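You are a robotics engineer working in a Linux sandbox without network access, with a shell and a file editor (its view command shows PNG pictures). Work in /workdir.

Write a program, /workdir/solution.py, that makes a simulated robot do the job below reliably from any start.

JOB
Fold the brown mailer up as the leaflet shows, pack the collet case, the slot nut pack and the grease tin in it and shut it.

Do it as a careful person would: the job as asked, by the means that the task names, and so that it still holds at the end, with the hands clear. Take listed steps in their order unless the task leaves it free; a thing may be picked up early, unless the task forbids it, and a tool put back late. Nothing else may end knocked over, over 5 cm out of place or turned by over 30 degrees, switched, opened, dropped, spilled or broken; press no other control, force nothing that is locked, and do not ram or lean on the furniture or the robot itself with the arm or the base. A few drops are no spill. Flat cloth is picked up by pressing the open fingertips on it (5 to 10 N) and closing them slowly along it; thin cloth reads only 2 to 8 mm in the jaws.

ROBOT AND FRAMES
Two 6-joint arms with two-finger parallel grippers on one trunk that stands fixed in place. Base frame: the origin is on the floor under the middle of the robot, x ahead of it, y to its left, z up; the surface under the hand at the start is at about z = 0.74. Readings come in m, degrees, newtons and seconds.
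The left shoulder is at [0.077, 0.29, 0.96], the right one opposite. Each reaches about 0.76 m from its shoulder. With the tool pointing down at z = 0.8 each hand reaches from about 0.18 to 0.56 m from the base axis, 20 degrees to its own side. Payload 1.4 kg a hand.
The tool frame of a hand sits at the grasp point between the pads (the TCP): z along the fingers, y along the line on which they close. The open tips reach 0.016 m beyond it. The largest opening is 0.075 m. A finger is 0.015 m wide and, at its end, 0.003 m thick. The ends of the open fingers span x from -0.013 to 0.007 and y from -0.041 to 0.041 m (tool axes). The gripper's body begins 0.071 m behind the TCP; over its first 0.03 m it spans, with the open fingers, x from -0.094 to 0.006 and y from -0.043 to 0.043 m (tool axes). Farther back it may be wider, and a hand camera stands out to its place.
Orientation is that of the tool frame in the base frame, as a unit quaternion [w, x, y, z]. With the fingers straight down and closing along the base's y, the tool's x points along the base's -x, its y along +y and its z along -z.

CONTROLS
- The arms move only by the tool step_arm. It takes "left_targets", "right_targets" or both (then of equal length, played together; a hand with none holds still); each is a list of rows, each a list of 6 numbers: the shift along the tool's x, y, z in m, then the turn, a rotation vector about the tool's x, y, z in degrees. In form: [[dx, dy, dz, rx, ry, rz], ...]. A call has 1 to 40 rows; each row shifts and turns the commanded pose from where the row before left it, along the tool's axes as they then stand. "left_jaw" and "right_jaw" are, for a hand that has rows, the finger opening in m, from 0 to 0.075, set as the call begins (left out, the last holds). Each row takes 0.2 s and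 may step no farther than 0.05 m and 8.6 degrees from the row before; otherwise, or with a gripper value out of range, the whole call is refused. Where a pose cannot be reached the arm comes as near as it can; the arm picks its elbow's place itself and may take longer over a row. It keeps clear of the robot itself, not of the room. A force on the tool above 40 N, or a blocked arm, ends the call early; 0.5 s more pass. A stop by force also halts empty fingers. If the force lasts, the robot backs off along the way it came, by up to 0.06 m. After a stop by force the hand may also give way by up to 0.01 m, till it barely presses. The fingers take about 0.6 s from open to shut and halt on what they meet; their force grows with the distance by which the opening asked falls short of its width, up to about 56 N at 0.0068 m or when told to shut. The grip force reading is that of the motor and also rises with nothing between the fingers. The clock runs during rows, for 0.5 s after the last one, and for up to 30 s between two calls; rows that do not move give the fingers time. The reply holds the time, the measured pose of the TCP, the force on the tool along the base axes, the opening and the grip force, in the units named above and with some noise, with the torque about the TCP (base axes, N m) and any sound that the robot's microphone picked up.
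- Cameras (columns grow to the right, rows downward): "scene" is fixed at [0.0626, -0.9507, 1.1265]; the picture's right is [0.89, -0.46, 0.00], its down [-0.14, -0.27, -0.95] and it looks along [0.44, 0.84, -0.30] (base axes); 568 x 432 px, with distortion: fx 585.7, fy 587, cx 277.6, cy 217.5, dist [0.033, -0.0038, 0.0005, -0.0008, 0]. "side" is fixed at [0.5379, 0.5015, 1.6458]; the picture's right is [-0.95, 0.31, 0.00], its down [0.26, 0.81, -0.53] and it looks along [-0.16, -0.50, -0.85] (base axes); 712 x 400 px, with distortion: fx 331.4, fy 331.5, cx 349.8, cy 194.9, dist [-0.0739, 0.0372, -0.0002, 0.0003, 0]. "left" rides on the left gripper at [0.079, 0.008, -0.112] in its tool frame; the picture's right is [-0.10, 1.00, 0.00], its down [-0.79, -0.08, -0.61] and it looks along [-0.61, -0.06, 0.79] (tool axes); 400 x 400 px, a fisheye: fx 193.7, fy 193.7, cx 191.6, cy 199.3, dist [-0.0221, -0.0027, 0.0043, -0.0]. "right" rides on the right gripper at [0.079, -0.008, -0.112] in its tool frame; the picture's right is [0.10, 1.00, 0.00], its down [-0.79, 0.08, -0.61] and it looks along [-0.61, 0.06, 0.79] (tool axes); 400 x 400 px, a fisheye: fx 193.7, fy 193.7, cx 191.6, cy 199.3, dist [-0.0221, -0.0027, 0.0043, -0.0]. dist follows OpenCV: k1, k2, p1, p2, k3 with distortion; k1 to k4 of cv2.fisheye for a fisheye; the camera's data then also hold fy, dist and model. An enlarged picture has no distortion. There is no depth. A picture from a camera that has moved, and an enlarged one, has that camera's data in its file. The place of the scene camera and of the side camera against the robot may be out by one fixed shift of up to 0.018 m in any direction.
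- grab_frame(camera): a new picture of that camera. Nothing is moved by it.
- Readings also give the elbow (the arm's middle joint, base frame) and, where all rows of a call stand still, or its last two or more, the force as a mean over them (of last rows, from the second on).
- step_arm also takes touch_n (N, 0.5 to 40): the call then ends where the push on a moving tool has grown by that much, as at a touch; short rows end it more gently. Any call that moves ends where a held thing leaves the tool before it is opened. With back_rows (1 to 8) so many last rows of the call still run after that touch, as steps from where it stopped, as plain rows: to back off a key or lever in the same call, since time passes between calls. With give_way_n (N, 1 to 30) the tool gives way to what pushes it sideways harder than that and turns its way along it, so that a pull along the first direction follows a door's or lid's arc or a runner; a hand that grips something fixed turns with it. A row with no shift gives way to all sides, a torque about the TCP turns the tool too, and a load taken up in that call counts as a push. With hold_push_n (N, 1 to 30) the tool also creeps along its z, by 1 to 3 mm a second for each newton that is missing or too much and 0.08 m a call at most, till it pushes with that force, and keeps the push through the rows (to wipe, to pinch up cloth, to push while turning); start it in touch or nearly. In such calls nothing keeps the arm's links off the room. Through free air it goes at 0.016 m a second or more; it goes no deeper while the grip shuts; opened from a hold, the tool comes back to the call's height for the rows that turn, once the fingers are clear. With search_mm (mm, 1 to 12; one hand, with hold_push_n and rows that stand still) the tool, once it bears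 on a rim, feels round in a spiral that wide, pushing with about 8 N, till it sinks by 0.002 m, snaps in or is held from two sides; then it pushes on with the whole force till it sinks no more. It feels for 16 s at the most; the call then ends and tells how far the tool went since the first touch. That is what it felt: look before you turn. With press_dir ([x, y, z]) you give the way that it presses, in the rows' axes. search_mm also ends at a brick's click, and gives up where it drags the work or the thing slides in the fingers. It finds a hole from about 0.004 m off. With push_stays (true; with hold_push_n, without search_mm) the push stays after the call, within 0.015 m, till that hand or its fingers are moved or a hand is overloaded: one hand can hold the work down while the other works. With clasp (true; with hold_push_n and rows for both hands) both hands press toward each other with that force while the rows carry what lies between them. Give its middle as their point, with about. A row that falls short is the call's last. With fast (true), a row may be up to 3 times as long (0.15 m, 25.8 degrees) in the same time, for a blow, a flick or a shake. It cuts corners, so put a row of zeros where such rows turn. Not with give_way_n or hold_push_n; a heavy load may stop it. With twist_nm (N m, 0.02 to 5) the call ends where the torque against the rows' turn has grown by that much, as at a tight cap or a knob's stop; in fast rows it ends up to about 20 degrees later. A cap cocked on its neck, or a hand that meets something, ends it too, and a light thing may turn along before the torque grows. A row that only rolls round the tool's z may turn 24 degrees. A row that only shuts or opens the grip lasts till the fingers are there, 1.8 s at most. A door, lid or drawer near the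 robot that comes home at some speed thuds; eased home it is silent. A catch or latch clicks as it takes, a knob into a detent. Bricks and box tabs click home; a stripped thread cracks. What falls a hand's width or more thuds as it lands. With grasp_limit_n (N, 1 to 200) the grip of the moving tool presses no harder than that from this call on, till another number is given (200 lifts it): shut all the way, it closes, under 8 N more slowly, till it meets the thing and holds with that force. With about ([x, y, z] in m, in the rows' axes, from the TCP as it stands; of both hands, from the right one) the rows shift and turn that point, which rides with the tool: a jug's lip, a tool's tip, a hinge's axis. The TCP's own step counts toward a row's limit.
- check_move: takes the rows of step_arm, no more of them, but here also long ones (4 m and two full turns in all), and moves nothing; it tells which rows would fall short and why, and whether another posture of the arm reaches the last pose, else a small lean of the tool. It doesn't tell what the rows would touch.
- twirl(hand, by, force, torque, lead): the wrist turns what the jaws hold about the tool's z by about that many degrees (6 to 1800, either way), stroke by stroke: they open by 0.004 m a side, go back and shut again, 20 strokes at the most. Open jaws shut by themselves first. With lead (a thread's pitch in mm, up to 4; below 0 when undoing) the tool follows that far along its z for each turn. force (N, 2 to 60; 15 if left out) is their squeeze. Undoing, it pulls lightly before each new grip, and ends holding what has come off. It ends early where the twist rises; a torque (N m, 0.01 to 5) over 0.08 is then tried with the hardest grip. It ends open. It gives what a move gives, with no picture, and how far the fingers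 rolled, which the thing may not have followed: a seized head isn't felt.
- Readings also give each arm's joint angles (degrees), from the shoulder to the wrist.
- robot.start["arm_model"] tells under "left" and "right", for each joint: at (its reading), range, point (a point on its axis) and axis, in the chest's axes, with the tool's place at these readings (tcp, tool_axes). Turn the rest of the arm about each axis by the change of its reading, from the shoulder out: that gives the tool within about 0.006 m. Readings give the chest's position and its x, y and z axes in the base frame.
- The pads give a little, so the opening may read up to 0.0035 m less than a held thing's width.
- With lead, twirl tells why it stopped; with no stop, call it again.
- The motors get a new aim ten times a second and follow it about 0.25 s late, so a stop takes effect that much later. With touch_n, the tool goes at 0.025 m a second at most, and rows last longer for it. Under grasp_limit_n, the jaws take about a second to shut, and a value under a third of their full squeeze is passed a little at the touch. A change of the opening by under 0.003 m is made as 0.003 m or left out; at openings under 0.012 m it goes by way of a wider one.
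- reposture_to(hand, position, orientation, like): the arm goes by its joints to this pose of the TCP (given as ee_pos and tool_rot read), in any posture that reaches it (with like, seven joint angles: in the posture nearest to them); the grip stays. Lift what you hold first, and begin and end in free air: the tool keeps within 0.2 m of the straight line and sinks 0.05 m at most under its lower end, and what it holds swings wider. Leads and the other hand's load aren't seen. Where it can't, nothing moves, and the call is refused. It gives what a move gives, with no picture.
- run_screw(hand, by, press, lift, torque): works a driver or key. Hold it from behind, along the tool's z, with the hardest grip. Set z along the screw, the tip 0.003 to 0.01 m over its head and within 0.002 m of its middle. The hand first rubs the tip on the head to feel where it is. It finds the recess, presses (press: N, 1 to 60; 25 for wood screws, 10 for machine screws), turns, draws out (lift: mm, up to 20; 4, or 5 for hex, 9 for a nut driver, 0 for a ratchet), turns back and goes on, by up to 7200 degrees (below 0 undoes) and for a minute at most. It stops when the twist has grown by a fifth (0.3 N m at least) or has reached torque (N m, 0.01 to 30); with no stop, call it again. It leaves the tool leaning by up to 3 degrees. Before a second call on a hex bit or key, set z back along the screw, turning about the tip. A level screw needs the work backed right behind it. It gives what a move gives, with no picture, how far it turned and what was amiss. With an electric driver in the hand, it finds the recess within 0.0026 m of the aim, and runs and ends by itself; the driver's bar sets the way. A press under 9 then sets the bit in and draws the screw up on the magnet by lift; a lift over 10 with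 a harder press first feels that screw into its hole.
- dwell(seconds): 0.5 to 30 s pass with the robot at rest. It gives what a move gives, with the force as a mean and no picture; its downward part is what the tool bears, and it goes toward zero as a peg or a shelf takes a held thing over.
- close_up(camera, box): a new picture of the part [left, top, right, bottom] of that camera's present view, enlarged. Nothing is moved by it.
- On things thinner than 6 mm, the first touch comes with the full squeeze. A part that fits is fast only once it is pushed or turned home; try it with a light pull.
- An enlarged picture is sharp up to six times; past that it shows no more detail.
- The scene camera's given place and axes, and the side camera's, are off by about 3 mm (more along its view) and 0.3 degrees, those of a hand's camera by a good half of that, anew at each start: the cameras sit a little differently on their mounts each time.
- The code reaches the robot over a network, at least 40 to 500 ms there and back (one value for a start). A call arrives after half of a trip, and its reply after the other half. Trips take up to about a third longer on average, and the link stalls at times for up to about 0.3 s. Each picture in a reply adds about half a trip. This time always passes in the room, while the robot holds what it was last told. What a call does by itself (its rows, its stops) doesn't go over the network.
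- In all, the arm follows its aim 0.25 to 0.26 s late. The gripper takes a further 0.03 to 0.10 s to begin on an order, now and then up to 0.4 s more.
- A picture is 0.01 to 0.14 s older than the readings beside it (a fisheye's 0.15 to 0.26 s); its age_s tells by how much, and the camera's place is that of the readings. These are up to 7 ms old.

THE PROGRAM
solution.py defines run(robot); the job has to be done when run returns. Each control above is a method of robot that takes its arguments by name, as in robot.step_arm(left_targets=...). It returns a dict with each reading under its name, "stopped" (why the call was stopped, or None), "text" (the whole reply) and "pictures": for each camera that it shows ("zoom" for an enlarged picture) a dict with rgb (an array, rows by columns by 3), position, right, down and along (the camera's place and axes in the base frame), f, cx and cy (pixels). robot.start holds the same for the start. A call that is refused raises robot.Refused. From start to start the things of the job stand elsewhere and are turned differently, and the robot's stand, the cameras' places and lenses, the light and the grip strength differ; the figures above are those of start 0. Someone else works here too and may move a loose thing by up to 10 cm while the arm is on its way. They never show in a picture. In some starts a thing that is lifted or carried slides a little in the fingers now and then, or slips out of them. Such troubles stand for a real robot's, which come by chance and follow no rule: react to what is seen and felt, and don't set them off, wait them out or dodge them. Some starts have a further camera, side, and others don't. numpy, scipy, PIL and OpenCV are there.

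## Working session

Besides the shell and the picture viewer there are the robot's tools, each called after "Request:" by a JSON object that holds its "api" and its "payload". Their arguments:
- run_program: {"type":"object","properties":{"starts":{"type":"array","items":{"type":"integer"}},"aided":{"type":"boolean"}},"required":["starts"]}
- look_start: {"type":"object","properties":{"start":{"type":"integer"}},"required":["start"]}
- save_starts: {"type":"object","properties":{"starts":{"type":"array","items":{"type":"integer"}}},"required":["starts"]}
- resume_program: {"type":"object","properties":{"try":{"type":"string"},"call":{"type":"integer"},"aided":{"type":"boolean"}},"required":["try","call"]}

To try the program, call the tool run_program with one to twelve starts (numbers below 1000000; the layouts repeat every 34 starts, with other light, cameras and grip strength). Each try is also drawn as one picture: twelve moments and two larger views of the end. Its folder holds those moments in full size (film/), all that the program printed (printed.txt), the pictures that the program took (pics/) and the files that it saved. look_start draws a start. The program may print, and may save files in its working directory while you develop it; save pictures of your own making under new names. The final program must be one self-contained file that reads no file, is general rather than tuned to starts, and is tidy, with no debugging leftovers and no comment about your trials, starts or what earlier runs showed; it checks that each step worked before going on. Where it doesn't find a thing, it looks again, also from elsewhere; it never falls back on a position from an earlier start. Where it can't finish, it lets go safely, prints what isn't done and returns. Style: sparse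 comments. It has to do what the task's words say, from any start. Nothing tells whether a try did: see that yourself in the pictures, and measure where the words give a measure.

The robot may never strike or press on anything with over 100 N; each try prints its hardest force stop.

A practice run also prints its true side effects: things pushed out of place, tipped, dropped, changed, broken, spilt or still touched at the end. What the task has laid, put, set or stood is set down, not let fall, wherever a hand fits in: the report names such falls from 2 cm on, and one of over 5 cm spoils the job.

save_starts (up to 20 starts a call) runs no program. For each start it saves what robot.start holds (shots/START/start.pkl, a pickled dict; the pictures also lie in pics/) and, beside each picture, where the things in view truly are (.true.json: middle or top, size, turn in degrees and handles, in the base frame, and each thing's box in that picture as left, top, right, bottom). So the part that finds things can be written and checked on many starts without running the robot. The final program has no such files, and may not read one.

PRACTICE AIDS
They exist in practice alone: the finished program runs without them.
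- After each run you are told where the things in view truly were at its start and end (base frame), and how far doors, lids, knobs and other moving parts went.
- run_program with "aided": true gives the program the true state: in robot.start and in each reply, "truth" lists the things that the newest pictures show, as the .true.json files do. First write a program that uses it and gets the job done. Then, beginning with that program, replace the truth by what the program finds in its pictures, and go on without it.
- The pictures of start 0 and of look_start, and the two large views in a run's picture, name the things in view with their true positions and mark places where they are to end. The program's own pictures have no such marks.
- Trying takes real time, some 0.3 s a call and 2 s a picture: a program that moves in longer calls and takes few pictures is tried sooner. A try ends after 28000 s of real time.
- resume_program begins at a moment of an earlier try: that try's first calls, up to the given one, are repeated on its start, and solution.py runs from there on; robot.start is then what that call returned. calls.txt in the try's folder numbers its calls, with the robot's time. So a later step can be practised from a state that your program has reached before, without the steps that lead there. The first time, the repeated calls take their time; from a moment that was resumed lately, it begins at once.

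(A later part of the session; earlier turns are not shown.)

View /workdir/runs/188_start749/film.png

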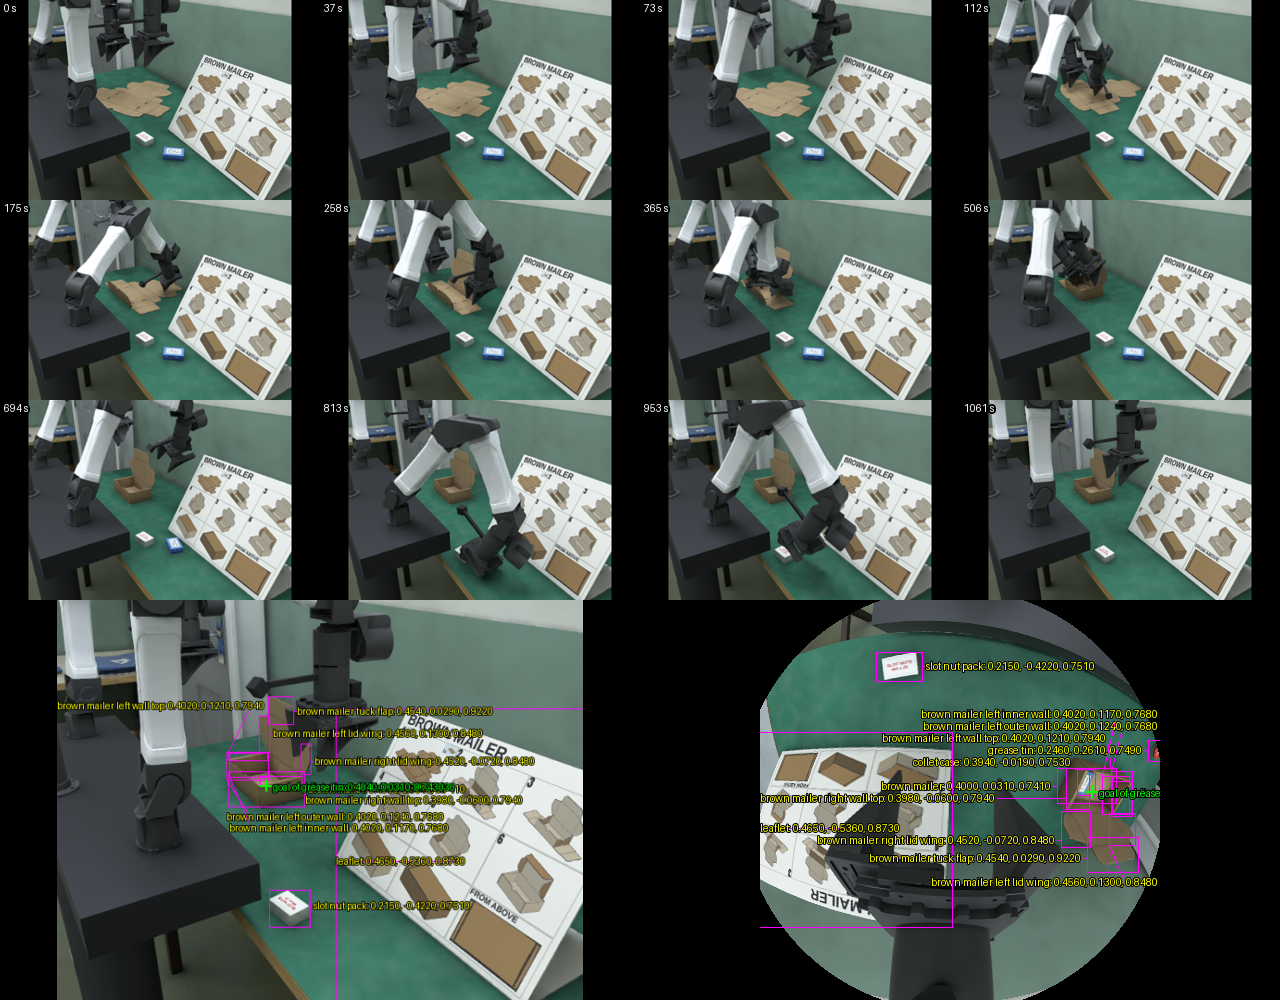

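```bash
cd /workdir && sed -n 1,235p src/f_move.py
```

```text
# ---------------------------------------------------------------- making room and bringing the mailer round
DIP = 26
DIPS = DIP, 38, 12, 0, -15, -25, -33
BITE = 11
# Places on the flat mailer's edge that a fingertip can push, with the edge's outward direction.
EDGES = [(s * u, v, 90 - s * (90 - normal)) for s in (1, -1) for u, v, normal in (
    (204.2, 0, 0), (140, 76, 0), (140, -76, 0), (125.8, 171, 0), (128, 95.5, 60), (128, -95.5, -60), (104, 196.7, 70),
    (50, -106.6, -90), (40, 257.3, 90))]
# Where the fingers come low while folding.
LANES = [(s * u, v) for s in (1, -1) for u, v in ((235, -25), (235, 35), (170, -75), (170, 60), (160, 170), (0, 260), (110, 260))]


def clasps():
    """Pairs of edge places that face each other, with the direction from the first to the second and the edges' own."""
    for *a, out_a in EDGES:
        for *b, out_b in EDGES:
            way = np.degrees(np.arctan2(b[1] - a[1], b[0] - a[0]))
            skews = wrap(A([out_a + 180, out_b]) - way)
            if abs(skews).max() < 24 and a != b:
                yield A([(*a, 0), (*b, 0)]), way, skews


def distance_to(states, spots):
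    """For each cell of the table, how far it is from the mailer in these states and from fingers at these spots."""
    free = np.ones(GRID.shape[:2], 'u1')
    for state in states:
        for outline in np.split(rims(state)[0], CUTS):
            cv2.fillPoly(free, [cells(outline)[:, ::-1].copy()], 0)
    for spot in spots:
        cv2.circle(free, cells(spot)[::-1].tolist(), 35 // CELL, 0, -1)
    return cv2.distanceTransform(free, cv2.DIST_L2, 5) * CELL


class Station:
    """Where the mailer may lie for a step: ranges of x and y, and spheres round it (u, v, z, radius) that must clear the room."""

    def __init__(self, bench, xs, ys, outposts, wish):
        self.bench, self.outposts = bench, A(outposts, float)
        self.xs, self.ys = np.maximum(xs, bench.near + 85), np.minimum(ys, bench.left - 250)
        places = [A([x, y, -90]) for x in np.linspace(*self.xs, 5) for y in np.linspace(*self.ys, 12)]
        self.goal = max(places, key=lambda place: self.room(place) - np.linalg.norm((place[:2] - wish[:2]) * (.3, .06)))

    def room(self, state):
        centres = self.outposts[:, :3] @ Rz(state[2]).T + (*state[:2], 0)
        return min((self.bench.room(centres) - self.outposts[:, 3]).min(), 22)

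    def suits(self, state):
        x, y, yaw = state[:3]
        return (self.xs[0] - 5 < x < self.xs[1] + 9 and self.ys[0] - 18 < y < self.ys[1] + 10 and abs(yaw + 90) < 4.5
                and self.room(state) > self.room(self.goal) - 9)


class Mover(Job):
    def find(self, thing, arm=None):
        """Make sure where a thing lies: from where the arm stands, else in the last views, else by looking around."""
        def seen(views):
            return thing.refine(views, allowed, thing.place) or thing.refine(views, allowed, thing.search(views, allowed))

        allowed = self.bench.on_table(GRID) & (self.bench.off_leaflet(GRID) > 5)
        if seen([self.look(arm)] if arm else self.views):
            return
        targets = [(x, y, 0) for y in (-250, 300, 0, -450) for x in (400, 520)]
        for target in targets if thing.place is None else [thing.place, *targets]:
            hand = self.left if target[1] > self.centre[1] else self.right
            poses = [self.sight(hand, target, *sight) for sight in SIGHTS]
            pose = max(poses, key=lambda pose: min(self.ease(hand, pose, floor=60), 25))
            if self.ease(hand, pose, floor=60) > 10:
                self.travel({self.other(hand): self.rest(self.other(hand))})
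                self.travel({hand: pose}, rest=2)
                if seen([self.look(hand)]):
                    return
        raise Trouble(f'the {thing.name} is not to be found')

    def grasp(self, thing, place, heading, dip, height=0, push=0):
        """Jaws across a thing, the camera toward `heading`; the tool point is the middle of its underside."""
        R = askew(heading - 90, 0, heading, dip)
        at = TIP + R.T @ Rz(heading) @ A([(-15 - thing.berth[1]) * max(dip / DIP, -.5), 0, BITE - thing.size[2]])
        return Pose(place + UP * height, R, at, -push * UP)

    def grasp_ease(self, arm, thing, place, heading, dip):
        others = [other for other in self.things if other is not thing and other.place is not None]
        low = self.ease(arm, self.grasp(thing, place, heading, dip), jaw=thing.size[1] + 22, things=others)
        low = min(low, arm.side * place[1] + 110)
        return low if low < -10 else min(low, self.ease(arm, self.grasp(thing, place, heading, dip, 60)))

    def best_grasp(self, thing, dips):
        """The arm, heading and dip that take a thing most freely, and how freely."""
        def merit(arm, heading, dip):
            ease = min(self.grasp_ease(arm, thing, thing.place, heading, dip), 22)
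            return ease - abs(dip - DIP) / 12 - abs(heading - 180) / 90 + arm.side * (thing.place[1] - 30) / 80

        headings = range(60, 301, 20) if thing.round else (thing.yaw % 360, (thing.yaw + 180) % 360)
        best = max(product(self.arms, headings, dips), key=lambda grasp: merit(*grasp))
        return best, self.grasp_ease(best[0], thing, thing.place, *best[1:])

    def holds(self, arm, thing):
        return thing.size[1] - 2.7 < arm.width < thing.size[1] + 3

    def carry(self, arm, thing, *waypoints, **options):
        if self.holds(arm, thing):
            self.rig.move(arm, *waypoints, **options)
        if not self.holds(arm, thing):
            thing.upset = True
            raise Trouble(f'the {thing.name} is not in the hand')

    def take(self, arm, thing, heading, dip, height):
        """Go down on a thing, making sure by sight and by touch that it has stayed where it was, and lift it."""
        rig, place = self.rig, thing.place
        rig.move(arm, self.grasp(thing, place, heading, dip, 22), speed=60, rest=1)
        rig.settle(arm)
        view = self.look(arm)
        tell(self, f'again {thing.name} {thing.bare(view):.2f}')
        still = thing.bare(view) < .12
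        if not still and thing.refine([view], self.bench.on_table(GRID), place):
            still = np.linalg.norm(thing.place - place) < 8
        if not still:
            raise Trouble('it has moved')
        rig.move(arm, self.grasp(thing, place, heading, dip), speed=30)
        tell(self, f'high {(arm.pose()[0] - arm.pose(arm.goal)[0])[2]:.1f}', arm)
        if (arm.pose()[0] - arm.pose(arm.goal)[0])[2] > 5:
            raise Trouble('a finger has come down on it')
        rig.grip(arm, thing.size[1] - 4.5, 5)
        self.carry(arm, thing, self.grasp(thing, place, heading, dip, height), speed=60)

    def pick_up(self, thing, dips, height, by_ends=False, least=3):
        """Look at a thing from close by, take it and lift it; returns arm, heading and dip, or None if no grasp is free."""
        thing.name_sides(by_ends)
        for _ in range(8):
            (arm, heading, dip), ease = self.best_grasp(thing, dips)
            if ease < least:
                return None
            place, yaw, width = thing.place, thing.yaw, thing.size[1]
            self.travel({self.other(arm): self.rest(self.other(arm))})
            with suppress(Trouble):
                self.travel({arm: self.grasp(thing, place, heading, dip, 60)}, {arm: width + 22}, rest=2)
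            self.find(thing, arm)
            turn = 0 if thing.round else wrap(2 * (thing.yaw - yaw)) / 2
            if np.linalg.norm(thing.place - place) > 15 or abs(turn) > 15 or thing.size[1] != width:
                continue
            try:
                self.take(arm, thing, heading + turn, dip, height)
                return arm, heading + turn, dip
            except Trouble as trouble:
                print(f'picking up the {thing.name}: {trouble}')
                thing.upset = True
                if 'reach' in str(trouble):
                    least = min(ease + 4, 22)
            if self.holds(arm, thing):
                self.put_down(arm, thing, dip)
            else:
                self.back_off()
            self.find(thing, arm)
        raise Trouble(f'the {thing.name} cannot be picked up')

    def put_down(self, arm, thing, dip):
        """Lower a thing to the table where it is, if the hand still has it, and lift the hand."""
        at, (p, R) = self.grasp(thing, UP, 0, dip).at, arm.pose(arm.goal)
        thing.place, thing.yaw = (p + R @ at) * (1, 1, 0), np.degrees(np.arctan2(R[1, 0], R[0, 0]))
        if self.holds(arm, thing):
            low = Pose(thing.place, R, at)
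            with suppress(Trouble):
                self.rig.move(arm, low, Pose(thing.place, R, at, -3 * UP), speed=25)
            self.rig.move(arm, low, jaw=thing.size[1] + 16, rest=3)
        self.rig.move(arm, Pose(thing.place + UP * 60, R, at), speed=60, rest=2)

    def park(self, thing, now, later):
        """Set a thing down where it is out of the way now and, if it can be, later as well."""
        tries = (self.pick_up(thing, DIPS, 40, by_ends, least) for least in (3, -10) for by_ends in (False, True))
        held = next(filter(None, tries), None)
        if not held:
            raise Trouble(f'the {thing.name} is out of reach')
        arm, heading, dip = held
        start, apart = thing.place, np.full(now.shape, 130.)
        for other in self.things:
            if other is not thing and other.place is not None:
                apart = np.minimum(apart, np.linalg.norm(GRID - other.place, axis=2))
        merit = np.minimum(later, 75) + apart / 3 - np.linalg.norm(GRID - start, axis=2) / 25
        merit += np.minimum(self.bench.room(GRID), 130) / 6
        merit[(now < thing.radius + 18) | (apart < 85) | ~self.bench.on_table(GRID, thing.radius + 15)] = -np.inf
        spots, merit = GRID[::4, ::4].reshape(-1, 3), merit[::4, ::4].ravel()
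        order = np.argsort(-merit)[:np.isfinite(merit).sum()]
        choices = ((spot, turn, bow) for spot in spots[order] for turn in 180 + A([0, -35, -70, 35]) * arm.side
                   if min(self.grasp_ease(arm, thing, spot, turn, d) for d in (dip, DIP)) > 14 for bow in (0, 50, 100))
        for spot, turn, bow in choices:
            shares = np.linspace(0, 1, 10)[1:]
            places = A([start + (spot - start) * s - ALONG * bow * sin(180 * s ** .6) for s in shares])
            way = [self.grasp(thing, place, heading + (turn - heading) * s, dip, 40) for place, s in zip(places, shares)]
            room = self.bench.room(places + UP * 40).min()
            if room > thing.radius and min(self.ease(arm, pose, jaw=thing.size[1]) for pose in way) > 2:
                break
        else:
            spot, turn, way = start, heading, [self.grasp(thing, start, heading, dip, 40)]
        with suppress(Trouble):
            self.carry(arm, thing, *way, self.grasp(thing, spot, turn, dip, 12), speed=90, rest=0)
        self.put_down(arm, thing, dip)
        self.find(thing, arm)
        if spot is start:
            raise Trouble(f'there is no room to put the {thing.name} aside')

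    def clear(self, now, later):
        """Move aside whatever lies in the area needed now; True if anything had to be moved."""
        moved = False
        for _ in range(8):
            blocking = [thing for thing in self.things if now[tuple(cells(thing.place))] < thing.radius + 6]
            if not blocking:
                return moved
            self.park(max(blocking, key=lambda thing: self.best_grasp(thing, (DIP, 12))[1]), now, later)
            moved = True
        raise Trouble('the things cannot be got out of the way')

    def span(self):
        """Jaw opening for sliding the mailer: narrower once the lid stands, to keep the hands off its wings."""
        return 44 if self.angles['back'] > 30 else 75

    def pad(self, arm, clasp, state, dip, gap=0, height=0, down=0., squeeze=0., pull=NO_FORCE):
        """The outer finger's pad against the flat mailer's edge."""
        (spots, way, skews), axes, k = clasp, Rz(state[2]), self.arms.index(arm)
        R = Rz(skews[k]) @ askew(way + 90 + 90 * arm.side, np.degrees(9.2 / self.span()), way - 90, dip)
        inward = arm.side * unit(spots[1] - spots[0])
        place = (*state[:2], height) + axes @ (spots[k] - inward * gap) - ALONG * max(height - 10, 0) / 3
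        return Pose(place, axes @ R, fingertip(R, -inward, self.span()), axes @ inward * squeeze + pull - down * UP)

    def stroke(self, clasp, path):
        """How far along a path this clasp can take the mailer, and each hand's dip."""
        def reach(arm, dip):
            for k, state in enumerate(path):
                pose, askance = self.pad(arm, clasp, state, dip, 8), abs(wrap(state[2] + clasp[1] + 90))
                if askance > 48 or not self.bench.on_table(pose.place, 12) or self.ease(arm, pose) < 9:
                    return k
            return len(path)

        best = [max((reach(arm, dip), -dip) for dip in (3, 14, 26)) for arm in self.arms]
        return min(best)[0] - 1, [-dip for _, dip in best]
```

```bash
cd /workdir && cat src/e_job.py; cat dev/b.sh; ls dev
```

```text
# ---------------------------------------------------------------- the job: where things are, and looking at them
# Poses near the mailer are written for the left hand in the mailer's frame and mirrored for the right.
CORNER = A([6, 0, 16.])
ALONG = A([1, 0, 0.])
MIDDLE = A([0, 45, 0.])
END = {LEFT: 'L', RIGHT: 'R'}
SIGHTS = ((180, 30, -90, 380), (-90, 25, -90, 360), (225, 45, 300, 340), (170, 55, 250, 330), (180, 50, 180, 330),
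          (150, 40, 170, 330), (200, 12, 200, 290), (-90, 35, 180, 340), (-20, 20, -90, 280), (200, 25, 320, 300))


def flat(x, y, yaw):
    return np.r_[x, y, yaw, np.zeros(len(CREASES))]


class Job:
    def __init__(self, robot):
        self.rig = Rig(robot)
        self.arms = self.left, self.right = self.rig.arms
        self.views = [View(arm, robot.start['pictures'][arm.name]) for arm in self.arms]
        self.things = [Thing('collet case', 'blue', (64, 42, 20), (52, -3), -10),
                       Thing('slot nut pack', 'white', (56, 38, 22), (-54, -5), 10),
                       Thing('grease tin', 'red', (44, 44, 19), (-3, -12), 0)]
        self.bench, self.work_area, self.aimed = None, None, None
        self.stations, self.slips, self.blocked, self.locked = (), [], [], set()

    def locate(self, state):
        self.state, self.centre, self.axes = np.r_[state[:2], wrap(state[2]), state[3:]], A([*state[:2], 0]), Rz(state[2])
        self.angles = dict(zip(CREASES, state[3:]))
        points = rims(state)[0]
        self.raised = points[points[:, 2] > 10]

    def other(self, arm):
        return self.right if arm is self.left else self.left

    def at(self, arm, place, R, at=TIP, push=NO_FORCE):
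        axes, hand = self.axes * [arm.side, 1, 1], A([1, arm.side, 1])
        return Pose(self.centre + axes @ place, axes @ R * hand, at * hand, axes @ push)

    def local(self, arm, at=TIP):
        return (arm.point(at * A([1, arm.side, 1])) - self.centre) @ self.axes * [arm.side, 1, 1]

    def on_panel(self, arm, name, angles, place, R, at=TIP, push=NO_FORCE, upright=False):
        """A pose given in the flat frame of a panel; an upright hand does not turn with the panel."""
        turn, shift = panel_frames(angles)[name]
        return self.at(arm, turn @ place + shift, R if upright else turn @ R, at, turn @ push)

    def shift(self, arm, *steps, **options):
        """Let off any push, then move the hand on by these steps without turning it."""
        p, R = arm.pose(arm.goal)
        places = p + R @ TIP + np.cumsum([(0, 0, 0), *steps], 0) * [arm.side, 1, 1] @ self.axes.T
        if arm.push.any():
            with suppress(Trouble):
                self.rig.move(arm, Pose(places[0], R), rest=0)
        self.rig.move(arm, *(Pose(place, R) for place in places[1:]), **options)

    def both(self, pose, *stages, **options):
        self.rig.lines({arm: [pose(arm, *stage) for stage in stages] for arm in self.arms}, **options)

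    def gaps(self, arm, q, jaw=75, floor=-20, things=()):
        """Least distances of the hand from the room, the robot's mounting plate, the floor, raised panels and things."""
        centres, radii = hull(arm.side, q, jaw)
        x, _, z = centres.T
        # The robot keeps its gripper's body well off the plate; its wrist may pass over it.
        plate = np.hypot(np.maximum(x - 150, 0), np.maximum(abs(z - 130) - 35, 0)) + np.r_[11 * [0], -44, 4 * [999]]
        points = np.vstack([self.raised, *(thing.points() for thing in things), UP * 9999])
        loose = np.linalg.norm(centres[:, None] - points, axis=2).min(1)
        return (A([self.bench.room(centres), plate, z - floor, loose]) - radii).min(1)

    def ease(self, arm, pose, **more):
        """How freely the arm takes a pose: its room in mm, or twice its leeway in degrees if that is less."""
        q = inverse(arm.side, *pose.tool())
        q = q - arm.fix[:6]
        return 2 * leeway(q) if leeway(q) < -5 else min(2 * leeway(q), *self.gaps(arm, q + arm.fix[:6], **more))

    def room(self, arm, pose, jaw=75):
        centres, radii = hull(arm.side, inverse(arm.side, *pose.tool()), jaw)
        return (self.bench.room(centres) - radii).min()

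    def rest(self, arm):
        return Pose((300, 330 * arm.side, 205), lean(180, 0, 180))

    def travel(self, goals, jaws=None, rest=1):
        """Swing through free air, by way of higher or nearer poses where the direct way is not free."""
        def lack(arm, *poses):
            joints = [arm.goal + arm.fix[:6], *(inverse(arm.side, *pose.tool()) for pose in poses)]
            gaps = A([self.gaps(arm, q, floor=25) for a, b in zip(joints, joints[1:]) for q in np.linspace(a, b, 11)])
            return max(0, *np.minimum(gaps[[0, -1]].min(0) - 3, 20) - gaps.min(0), *(-leeway(q) - 4 for q in joints[1:-1]))

        for arm, goal in goals.items():
            p, R = arm.pose(arm.goal)
            up, back = (Pose(p + step, R, np.zeros(3)) for step in (UP * 50, UP * 50 - ALONG * 70))
            over, short = (Pose(goal.place + step, goal.R, goal.at) for step in (UP * 50, UP * 50 - ALONG * 70))
            ways = sorted((first + middle + last for middle in ((), (self.rest(arm),)) for last in ((), (over,), (short,))
                           for first in ((), (up,), (back,))), key=len)
            way = next((way for way in ways if not lack(arm, *way, goal)), None)
            for pose in min(ways, key=lambda way: lack(arm, *way, goal)) if way is None else way:
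                self.rig.swing({arm: pose})
        self.rig.swing(goals, jaws, rest)

    def withdraw(self):
        self.travel({arm: self.rest(arm) for arm in self.arms}, {arm: 75 for arm in self.arms})

    def look(self, arm):
        return View(arm, self.rig.call('grab_frame', camera=arm.name)['pictures'][arm.name])

    def sight(self, arm, target, toward, tilt, camera, distance):
        """A pose from which the hand's camera sees the target above its fingers."""
        R = Rz(-90) * [arm.side, 1, 1] @ lean(toward, tilt, camera) * [1, arm.side, 1]
        return Pose(target, R, arm.mount[0] + A([-.39, 0, .92]) * distance)

    def tour(self, arm):
        """Views of the flat mailer from as many postures of one arm as the room allows."""
        target, views = np.clip(self.centre + self.axes @ MIDDLE, (330, -50, 0), (430, 120, 0)), []
        for sight in SIGHTS:
            steps = (0, 0, 0), (-40, 0, 0), (40, 0, 0), (0, 60, 0), (-40, 60, 0), (-80, 30, 0)
            poses = (self.sight(arm, target + step, *sight) for step in steps)
            pose = next((pose for pose in poses if self.ease(arm, pose, floor=40) > 18 and self.room(arm, pose) > 50), None)
            if pose:
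                with suppress(Trouble):
                    self.travel({arm: pose}, rest=2)
                    arm.learn_lag()
                    views.append(self.look(arm))
        self.travel({arm: self.rest(arm)})
        return views

    def look_from_both_sides(self, nearer=0):
        middle, poses = np.clip(self.centre + self.axes @ MIDDLE, (370, -60, 0), (450, 140, 0)), {}
        for arm in self.arms:
            R = askew(90 * arm.side, 30, 180, 8)
            choice = [Pose(middle + (x - nearer, arm.side * 205, 190), R) for x in (25, 0, -25, -50, -75, -100)]
            poses[arm] = max(choice, key=lambda pose: min(self.ease(arm, pose), 20))
        self.travel(poses, {arm: 75 for arm in poses}, rest=2)
        return [self.look(arm) for arm in poses]

    def survey(self):
        """Find the bench and the mailer, and calibrate both arms on the flat mailer."""
        try:
            self.bench = Bench(self.views)
        except Trouble:
            self.rig.swing({arm: self.rest(arm) for arm in self.arms}, rest=2)
            self.views += [self.look(arm) for arm in self.arms]
            self.bench = Bench(self.views)
        for tries_left in (2, 1, 0):
            self.locate(find_flat_mailer(self.views))
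            self.withdraw()
            self.views += self.tour(self.left) + self.tour(self.right) + self.look_from_both_sides()
            state = self.state.copy()
            good = calibrate(self.views, state)
            tell(self, f'good {[int(view in good) for view in self.views]}')
            # The last look of the left hand agrees only if the mailer has lain still all along.
            if min(sum(view.arm is arm for view in good) for arm in self.arms) > 3 and (self.views[-2] in good or not tries_left):
                self.locate(state)
                self.bench = Bench(self.views)
                return
            for arm in self.arms:
                arm.fix = np.zeros(18)
            self.views = self.look_from_both_sides(40)
        raise Trouble('the flat mailer is not seen well enough to calibrate the arms')

    def inspect(self, changed=None):
        """Look from both sides and fit the mailer; `changed` gives the expected angle and its spread for creases just worked."""
        before, guess, spread = self.state, self.state.copy(), np.r_[8, 8, 4, np.full(len(CREASES), 2.)]
        for name, (angle, doubt) in (changed or {}).items():
            guess[3 + CREASES.index(name)], spread[3 + CREASES.index(name)] = angle, doubt
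        self.locate(guess)
        for nearer in (0, 50, 25):
            try:
                self.views = self.look_from_both_sides(nearer)
            except Trouble as trouble:
                print(f'looking at the mailer: {trouble}')
                self.back_off()
                continue
            for start, doubt in self.hunches(guess, spread):
                state, wrong = fit_mailer(self.views, start, doubt, np.r_[start[:3], before[3:]])
                tell(self, f'fit {wrong:.3f}') if wrong > .008 else 0
                if wrong < .015:
                    return self.locate(state)
        self.locate(before)
        raise Trouble('the mailer does not look as it should')

    def hunches(self, guess, spread):
        """Where to start fitting the mailer, and how freely: as expected first, then ever farther afield."""
        yield guess, spread
        if abs(guess[3:]).max() < 30:
            yield np.r_[find_flat_mailer(self.views)[:3], guess[3:]], np.maximum(spread, 4)
        yield guess, np.r_[48, 48, 24, spread[3:]]
        yield guess, np.r_[24, 24, 12, np.where(spread[3:] > 0, np.maximum(2 * spread[3:], 12), 0)]

    def back_off(self):
        """Let go and draw both hands out of the work."""
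        for arm in sorted(self.arms, key=lambda arm: np.linalg.norm(arm.push)):
            arm.goal, arm.push = arm.q, NO_FORCE
            if arm.point()[2] < 170 or self.gaps(arm, arm.q).min() < 10:
                with suppress(Trouble):
                    self.rig.send({arm: [arm.row(arm.q)] * 4}, {arm: arm.width + 16})
                place, R = arm.point(), arm.pose()[1]
                back, out = -45 * R[:, 2], A([0, 50 * arm.side, 0])
                ways = [[Pose(place + step, R), Pose(place + step + UP * 60, R)]
                        for step in (back, back / 2 + UP * 20, out + UP * 20, out + 30 * ALONG)]
                best = max(ways, key=lambda way: min(self.ease(arm, way[1]), self.ease(arm, way[0]) + 20, 15))
                with suppress(Trouble):
                    self.rig.move(arm, *best, speed=60)
            arm.adrift = True

    def attempt(self, what, step, expected, done, tries=3, needed=True):
        """Do a step and look at the mailer, again if need be, until its result shows or it has twice blocked an arm."""
        for _ in range(tries):
            if done():
                return
            if self.blocked.count(what) > 1:
                break
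            try:
                step()
            except Trouble as trouble:
                print(f'{what}: {trouble}')
                if 'blocked' in str(trouble):
                    self.blocked.append(what)
                self.back_off()
            self.inspect(expected)
        if needed and not done():
            raise Trouble(f'{what} failed')
#!/bin/bash
cd /workdir; cat src/*.py dev/aid.py "$@" > solution.py; python3 -m py_compile solution.py && echo ok
aid.py
b.sh
cam.py
dry.py
e1.py
e2.py
e3.py
e4.py
ed.py
ends.py
geo.py
leaf.py
lib0.py
lid.py
lock.py
lock2.py
lock3.py
lock4.py
mk.sh
model.py
mont.py
near.py
off.py
p.sh
pk.py
q.sh
strip.py
sum.py
v.py
v2.py
v3.py
x1.py
x10.py
x11.py
x2.py
x3.py
x4.py
x5.py
x6.py
x7.py
x8.py
x9.py
```

```bash
cd /workdir && cat dev/pk.py; echo ------; cat dev/off.py; echo ------; cat dev/aid.py; echo -----; cat dev/x4.py; echo ----; cat src/j_main.py; echo; grep -n "work_area" src/*.py; cat tmp/er*.py | head -60
```

```text
import sys,glob,re
for run in sys.argv[1:]:
  for d in sorted(glob.glob(f'/workdir/runs/{run}_*')):
    L=open(d+'/log.txt').read().splitlines(); out=[]; last=None
    for l in L:
        m=re.search(r'\] down at \[(.*?)\] F \[(.*?)\]',l)
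        if m:
            n=int(l[1:l.index(']')]); out.append(','.join(m[1].split())+' F'+m[2].split()[2])
        if "] {" in l: last=l[l.index('{'):l.index('}')+1]
    f=eval(last) if last else {}
    print(d[-3:],' | '.join(out[-3:]),'=>',*(f"{k[0]}{v[0][0]},{v[0][1]},{v[0][2]}"+(f't{v[1]}' if v[1] else '') for k,v in f.items()))
------
exec(open('/workdir/dev/v2.py').read())
def tell(*a, **k): pass
class FakeRig(Rig):
    def __init__(s): pass
def job_from(run, tag):
    d = pickle.load(open(f'/workdir/runs/{run}/state_{tag}.pkl', 'rb'))
    class R0: start = pickle.load(open('/workdir/shots/9/start.pkl', 'rb'))
    job = Closer(R0)
    for o, v in zip([*job.arms, *job.things], d['arms'] + d['things']): o.__dict__.update(v)
    job.bench = Bench.__new__(Bench); job.bench.__dict__.update(d['bench']); job.__dict__.update(d['rest']); job.locate(job.state); job.choose_stations()
    return job
------


# ---------------------------------------------------------------- practice aids
import pickle, json, time
np.set_printoptions(precision=1, suppress=True, linewidth=200)
SHORT = {'front wall': 'front', 'back wall': 'back', 'lid': 'lid', 'tuck flap': 'tuck'}
for _w, _e in (('left', 'L'), ('right', 'R')):
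    SHORT.update({f'{_w} front ear': 'front ear' + _e, f'{_w} back ear': 'back ear' + _e, f'{_w} lid wing': 'wing' + _e,
                  f'{_w} outer wall': 'outer' + _e, f'{_w} wall top': 'top' + _e, f'{_w} inner wall': 'inner' + _e})
def true_state(reading):
    th = {t['name']: t for t in reading.get('truth', [])}; m = th.get('brown mailer')
    ang = {SHORT[n[13:]]: t['now'] for n, t in th.items() if 'now' in t and n[13:] in SHORT}
    if m is None: return None, None, ang, th
    c = A(m['centre']) * 1000 - TABLE; yaw = m['yaw']; fr = panel_frames(ang); num = 0
    for n, t in th.items():
        k = SHORT.get(n[13:])
        if k and 'pivot' in t and k[:3] in ('out', 'top') and (k[0] == 'o' or 'outer' + k[-1] in ang):
            R, s = fr[k]; l = R @ [*PANELS[k][1], 0] + s; d = A(t['pivot']) * 1000 - TABLE - c
            num += complex(d[0], d[1]) * complex(l[0], l[1]).conjugate()
    if abs(num) > 1e4: yaw = yaw + np.clip(wrap(np.degrees(np.angle(num)) - yaw), -.5, .5)
    B = Rz(yaw); loc = lambda n, k: (A(th['brown mailer ' + n][k]) * 1000 - TABLE - A([c[0], c[1], 0])) @ B
    for w, sg in (('back', 1), ('front', -1)):
        for e in ('left', 'right'):
            if w not in ang and f'brown mailer {e} {w} ear' in th:
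                a = A(th[f'brown mailer {e} {w} ear']['axis']) @ B * (1 if e == 'left' else -1); ang[w] = np.degrees(np.arctan2(a[2] * sg, a[1]))
    for e in ('left', 'right'):
        if f'brown mailer {e} lid wing' in th:
            a = A(th[f'brown mailer {e} lid wing']['axis']) @ B * (1 if e == 'left' else -1); tot = np.degrees(np.arctan2(a[2], a[1]))
            if 'back' in ang and 'lid' not in ang: ang['lid'] = wrap(tot - ang['back'])
            if 'lid' in ang and 'back' not in ang: ang['back'] = wrap(tot - ang['lid'])
    return c, yaw, dict(sorted(ang.items(), key=lambda i: NAMES.index(i[0]))), th
def tell(job, tag='', arm=None, at=TIP, last={}):
    c, yaw, ang, th = true_state(job.rig.reading); s = ''
    if arm is not None: s = f' at {job.local(arm, A(at, float)).round().astype(int)} F {(-arm.force @ job.axes * [arm.side, 1, 1]).round().astype(int)} w{arm.width:.1f}'
    print(f'[{job.rig.n}] {tag}{s} |', '' if c is None else f'{c[0]:.0f},{c[1]:.0f} y{yaw:.1f} t{th["brown mailer"]["tilt"]}',
          ' '.join(f"{k.replace('front ear', 'fe').replace('back ear', 'be')}={v:.0f}" for k, v in ang.items() if abs(v - last.get(k, 0)) > 1.2)); last.update({k: v for k, v in ang.items() if abs(v - last.get(k, 0)) > 1.2})
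def see(job):
    c, yaw, ang, th = true_state(job.rig.reading)
    if c is not None: job.centre, job.axes = A([c[0], c[1], 0]), Rz(yaw)
    job.angles.update(ang)
    for t in job.things:
        if t.name in th: t.place, t.yaw = (A(th[t.name]['centre']) * 1000 - TABLE) * [1, 1, 0], th[t.name]['yaw']
def where(job):
    c, yaw, ang, th = true_state(job.rig.reading); c, B = (job.centre, job.axes) if c is None else (c * [1, 1, 0], Rz(yaw))
    return {t.name[:4]: ((((A(th[t.name]['centre']) * 1000 - TABLE) - c) @ B).round().astype(int).tolist(), th[t.name]['tilt']) for t in job.things if t.name in th}
_call = Rig.call; NEAR = []; JOB = []
_row = Arm.row
def _watched(self, q, *a):
    if JOB and JOB[0].bench:
        c, r = hull(self.side, q + self.fix[:6], self.jaw); g = JOB[0].bench.room(c) - r; NEAR.append((g.min(), self.name, g.argmin()))
    return _row(self, q, *a)
Arm.row = _watched
def _counted(self, control, **k):
    r = _call(self, control, **k); self.n += 1
    if 'left_ee_pos' in r: self.reading = r
    if NEAR:
        g, name, i = min(NEAR); NEAR.clear()
        if g < 6: print(f'  [{self.n}] near {name} sphere {i} {g:.0f}')
    if r.get('stopped'): print(f'  [{self.n}] stopped:', r['stopped'][:110])
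    odd = [l for l in r.get('text', '').split('\n') if l.strip() and not l.startswith(('t:', 'left_', 'right_', 'chest', 'left joints allow', 'right joints allow', 'truth', 'stops so far'))]
    if odd and control not in ('close_up', 'grab_frame') and not r.get('stopped') and (control != 'check_move' or 'fall short' in r['text'] or 'heard' in r['text']): print(f'  [{self.n}] text:', ' / '.join(odd).replace('out of reach, approached as far as the arm can', 'short')[:200])
    snd = [l for l in r.get('text', '').split('\n') if re.search('click|sound|thud|hear', l)]
    if snd and r.get('stopped'): print(f'  [{self.n}] SOUND', snd[0][:100])
    self.bad += bool(r.get('stopped') or 'out of reach' in r.get('text', '') or 'fall short' in r.get('text', ''))
    if self.bad > 14: raise SystemExit
    return r
Rig.call = _counted; Rig.n = 0; Rig.bad = 0
def snap(job, cam='scene', P=(0, 30, 50), half=170, name=None):
    c = job.cams.get(cam) or job.cams['scene']; cam = cam if cam in job.cams else 'scene'
    d = (job.centre + job.axes @ A(P, float) + TABLE) / 1000 - c['position']; z = d @ c['along']
    x = d @ c['right'] / z * c['f'] + c['cx']; y = d @ c['down'] / z * c['f'] + c['cy']; r = half / 1000 / z * c['f']; H, W = c['rgb'].shape[:2]
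    im = job.rig.call('close_up', camera=cam, box=[int(max(0, x - r)), int(max(0, y - r * .75)), int(min(W, x + r)), int(min(H, y + r * .75))])['pictures']['zoom']['rgb']
    job.snaps.append(cv2.putText(cv2.resize(im, (480, 360), interpolation=cv2.INTER_AREA), f'{job.rig.n} {name or ""}', (4, 16), 0, .55, (255, 255, 0), 1))
    S = job.snaps + [job.snaps[0] * 0] * (-len(job.snaps) % 3)
    cv2.imwrite('snaps.png', np.vstack([np.hstack(S[i:i + 3]) for i in range(0, len(S), 3)])[..., ::-1])
def save(job, tag):
    d = dict(arms=[{k: v for k, v in a.__dict__.items() if k != 'sent'} for a in job.arms], things=[t.__dict__ for t in job.things], bench=job.bench.__dict__, n=job.rig.n, cams=job.cams,
             rest={k: v for k, v in job.__dict__.items() if k in ('state', 'work_area', 'gauge', 'slips')})
    pickle.dump(d, open(f'state_{tag}.pkl', 'wb')); print(f'== saved {tag} at call {job.rig.n} t={job.rig.reading["t"]:.0f}')
def begin(robot, run=None, tag=None):
    st = robot.start
    if run: robot.start = pickle.load(open('/workdir/shots/9/start.pkl', 'rb'))
    job = Closer(robot); job.rig.reading = st; JOB.append(job); job.snaps = []; job.gauge = np.zeros(3); job.cams = {k: v for k, v in st.get('pictures', {}).items() if k in ('scene', 'side')}
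    if run:
        d = pickle.load(open(f'/workdir/runs/{run}/state_{tag}.pkl', 'rb')); job.rig.n = d['n']; job.cams = d['cams']; job.rig.reading = robot.start = st
        for o, v in zip([*job.arms, *job.things], d['arms'] + d['things']): o.__dict__.update(v)
        for a, v in zip(job.arms, d['arms']): a.balance = v.get('balance')
        job.bench = Bench.__new__(Bench); job.bench.__dict__.update(d['bench']); job.__dict__.update(d['rest']); job.locate(job.state); job.choose_stations()
        job.locked = {a for a in job.arms if job.side_angles(a).sum() > 255}
        if 'left_ee_pos' in st:
            for a in job.arms: a.read(st)
    return job
def compare(job, tag='seen'):
    c, yaw, ang, th = true_state(job.rig.reading)
    if c is None: return print(f'[{job.rig.n}] {tag}', job.state[:3], {k: round(v) for k, v in job.angles.items() if abs(v) > 3})
    e = job.state[:3] - (*c[:2], yaw); e[2] = wrap(e[2])
    print(f'[{job.rig.n}] {tag} {job.state[:3]} err {e}', ' '.join(f"{k.replace('front ear', 'fe').replace('back ear', 'be')}={v:.0f}/{job.angles[k]:.0f}" for k, v in ang.items() if abs(v - job.angles[k]) > 3))
def spy(cls, name, after):
    f = getattr(cls, name)
    def g(self, *a, **k):
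        r = f(self, *a, **k); after(self, r, *a); return r
    setattr(cls, name, g)
def _found(job, r, t, arm=None):
    th = true_state(job.rig.reading)[3]
    if arm and t.name in th: print(f'[{job.rig.n}] {t.name[:6]} {t.place[:2]} err {t.place[:2] - A(th[t.name]["centre"][:2]) * 1000} {0 if t.round else wrap(2 * (t.yaw - th[t.name]["yaw"])) / 2:.0f}')
spy(Job, 'inspect', lambda job, r, *a: compare(job)); spy(Mover, 'find', _found)
spy(Mover, 'drag', lambda job, r, c, d, p: tell(job, f'drag {c[0][:, :2].round().astype(int).tolist()} {d} {p[0]} -> {p[-1]}'))
def zoom(job, arm, P, half, size=720):
    c = job.rig.call('grab_frame', camera=arm.name)['pictures'][arm.name]
    d = (job.centre + job.axes @ A(P, float) + TABLE) / 1000 - c['position']; x, y, z = d @ c['right'], d @ c['down'], d @ c['along']
    r = np.hypot(x, y); th = np.arctan2(r, z); u, v = c['cx'] + c['f'] * th * x / r, c['cy'] + c['f'] * th * y / r; h = half / 1000 / np.linalg.norm(d) * c['f']
    im = job.rig.call('close_up', camera=arm.name, box=[int(max(0, u - h)), int(max(0, v - h)), int(min(400, u + h)), int(min(400, v + h))])['pictures']['zoom']
    job.zooms = getattr(job, 'zooms', []) + [cv2.resize(im['rgb'], (size, size))]; cv2.imwrite('zooms.png', np.hstack(job.zooms)[..., ::-1]); return im
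STAGES = dict(s='survey', a='arrange', f='fold_front', b='fold_back', e='fold_ears', w='fold_sides', p='pack', z='shut')
def play(robot, stages='safbewpz', run=None, tag=None, fresh=True):
    import traceback
    job = begin(robot, run, tag)
    try:
        if run and fresh:
            for a in job.arms: a.reset(); a.adrift = True
            job.inspect()
        for k in stages:
            getattr(job, STAGES[k])()
            if k == 's': compare(job); job.choose_stations(); print('stations', *(s.goal for s in job.stations))
            save(job, k)
        if 'z' in stages: job.back_off(); job.withdraw()
    except Exception as e:
        print('FAILED', repr(e), [(f.name, f.lineno) for f in traceback.extract_tb(e.__traceback__)][1:]); tell(job)
    except SystemExit: print('too many stops')
    sys.stdout.flush(); open('log.txt', 'w').write(''.join(LOG)); _print(''.join(LOG[-3:])[-400:])
    return job
import sys, builtins, io
LOG = []; _print = builtins.print
def print(*a, **k):
    b = io.StringIO(); _print(*a, **k, file=b); LOG.append(b.getvalue()); open('log.txt', 'a').write(b.getvalue())
def follow(job, base={}):
    c, yaw, ang, th = true_state(job.rig.reading); now = A([c[0], c[1], yaw]); base.setdefault('d', job.state[:3] - now)
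    job.locate(np.r_[now + base['d'], job.state[3:]])
def fine(job, arm, tag):
    ang = true_state(job.rig.reading)[2]; e = END[arm.side]; o, t, i = (ang.get(k + e, np.nan) for k in SIDE)
    u = -93.2 - 53.1 * cos(o) - 6.8 * cos(o + t) - 54.4 * cos(o + t + i); z = 1.5 + 53.1 * sin(o) + 6.8 * sin(o + t) + 54.4 * sin(o + t + i)
    print(f'[{job.rig.n}] {tag} at {job.local(arm).round().astype(int)} Fz{-arm.force[2]:.0f} w{arm.width:.1f} g{job.rig.reading[arm.name + "_gripper_force"]} | {o} {t} {i} tab {u:.2f} {z:.2f} f{ang.get("front", 0):.0f} b{ang.get("back", 0):.0f}')
def verbose(lo=0, hi=9999, pics=True):
    c0 = Rig.call
    def c(self, control, **k):
        r = c0(self, control, **k)
        if control not in ('grab_frame', 'close_up', 'check_move') and lo <= self.n <= hi:
            print(self.n, control[:4], [len(v) for v in k.values() if isinstance(v, list)], *(f'{a.name[0]} F{a.force.round().astype(int)} p{a.point().round().astype(int)} q{a.q.round().astype(int)}' for a in self.arms if a.name + '_targets' in k or r['stopped']))
        if pics and control == 'step_arm' and (r['stopped'] or 'leant' in r['text']):
            ims = []
            for cam in ('scene', 'side'):
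                with suppress(Exception): ims.append(cv2.resize(self.robot.grab_frame(camera=cam)['pictures'][cam]['rgb'], (640, 440)))
            cv2.imwrite(f'stop{self.n}.png', np.hstack(ims)[..., ::-1])
            if lo <= self.n <= hi: raise SystemExit
        return r
    Rig.call = c
-----
def run(robot): play(robot)
----


def run(robot):
    job = Closer(robot)
    steps = {'finding the mailer': job.survey,
             'bringing it into place': job.arrange,
             'raising the front wall': job.fold_front,
             'raising the back wall': job.fold_back,
             'folding the ears in': job.fold_ears,
             'rolling the side walls in': job.fold_sides,
             'packing the things': job.pack,
             'shutting the lid': job.shut}
    try:
        for what, step in list(steps.items()):
            step()
            del steps[what]
        print('The mailer is folded, packed and shut.')
    except Exception as trouble:
        print(f'Stopped: {trouble}. Not done: {", ".join(steps)}.')
    if job.bench:
        for leave in (job.back_off, job.withdraw):
            with suppress(Trouble):
                leave()

src/e_job.py:25:        self.bench, self.work_area, self.aimed = None, None, None
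src/f_move.py:338:            self.work_area = distance_to([self.state, flat(*second)], lanes)
src/f_move.py:339:            return not self.clear(self.work_area, self.work_area)
src/h_pack.py:26:            return self.park(thing, self.work_area, self.work_area)
import glob, pickle, re, sys, json
import numpy as np
exec(''.join(open(f).read() for f in sorted(glob.glob('src/*.py'))))
np.set_printoptions(precision=0, suppress=True, linewidth=200)
def load(run, tag='b'):
    d = pickle.load(open(f'runs/{run}/state_{tag}.pkl', 'rb')); job = Closer.__new__(Closer)
    job.bench = Bench.__new__(Bench); job.bench.__dict__.update(d['bench']); job.arms = []
    for v in d['arms']: a = Arm.__new__(Arm); a.__dict__.update(v); job.arms.append(a)
    job.left, job.right = job.arms; job.locate(d['rest']['state']); job.choose_stations(); return job
if __name__ == '__main__':
    job = load('177_start637'); b = job.bench
    print('wall', b.wall, 'left', b.left, 'near', b.near, [s.goal for s in job.stations])
    job.locate(np.r_[379, 69, -90, job.state[3:]]); L = job.left
    for v in (100, 118, 135, 150, 160):
        for u in (-165, -108):
            q = inverse(1, *job.hook(L, u, v).tool()); c, r = hull(1, q, 75); g = b.room(c) - r
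            print(v, u, 'room', g.min().round(), 'sphere', g.argmin(), c[g.argmin()], 'last4', g[-4:], c[-4:].ravel())
exec(open('tmp/er.py').read().split("if __name__")[0])
runs = {}
for d in sorted(glob.glob('runs/1[6-7][0-9]_start*/state_b.pkl')): runs[int(re.findall(r'start(\d+)', d)[0]) % 34] = d.split('/')[1]
print(len(runs))
for k, run in sorted(runs.items()):
    job = load(run); L = job.left; g = job.stations[1].goal; job.locate(np.r_[g + (10, 12, 0), job.state[3:]]); out = []
    for tilt in (66, 52, 40, 28):
        R = lean(195, tilt, 195); P = [job.at(L, (-165, v, 114), R, fingertip(R, A([0, 1, 0]), 75) * [0, 1, 1]) for v in (100, 118, 160)]
        out.append((round(min(job.room(L, p) for p in P)), round(min(leeway(inverse(1, *p.tool())) for p in P))))
    work = min(job.room(L, job.hook(L, -108, v)) for v in (50, 118, 160))
    if out[0][0] < 25: print(k, g[:2], 'wall', job.bench.wall, 'left', job.bench.left, out, 'work', round(work))
exec(open('tmp/er.py').read().split("if __name__")[0])
runs = {}
for d in sorted(glob.glob('runs/1[6-7][0-9]_start*/state_f.pkl')): runs[int(re.findall(r'start(\d+)', d)[0]) % 34] = d.split('/')[1]
def info(job, pose, jaw=32):
    q = inverse(1, *pose.tool()); c, r = hull(1, q, jaw); g = job.bench.room(c) - r; i = g.argmin()
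    return f"{g.min():.0f}{'w' if abs(job.bench.wall - c[i, 0] - r[i] - g[i]) < .1 else 'd'}{i}/{leeway(q):.0f}"
for k in (1, 2, 4, 6, 7, 8, 25):
    job = load(runs[k], 'f'); L = job.left; s = job.state; out = []
    for skew in (20, 28, 36):
        f = job.wing_fork(0, 0, 33, skew, 0, 0)
        out.append([info(job, Pose(f.place + job.axes @ (-o, 0, h), f.R)) for o, h in ((40, 30), (40, 7), (0, 6.5))])
    print(k, s[:3], job.stations[0].goal[:2], job.bench.wall, job.bench.left, *(' '.join(o) + ' |' for o in out))
exec(open('tmp/er3.py').read().split("for k in (1, 2")[0])
for k in (1, 2, 7, 8, 25):
    job = load(runs[k], 'f'); out = []
    for dip in (22, 26, 30, 34):
        R = askew(180, np.degrees(9.5 / 75), -90, dip); p = job.at(job.left, (-140, 168, 25), R, fingertip(R, -ALONG, 75))
        out.append(info(job, p, 75) + ' ' + str(job.gaps(job.left, inverse(1, *p.tool()))[1:]))
    print(k, round(job.bench.wall - job.centre[0]), *out)
```

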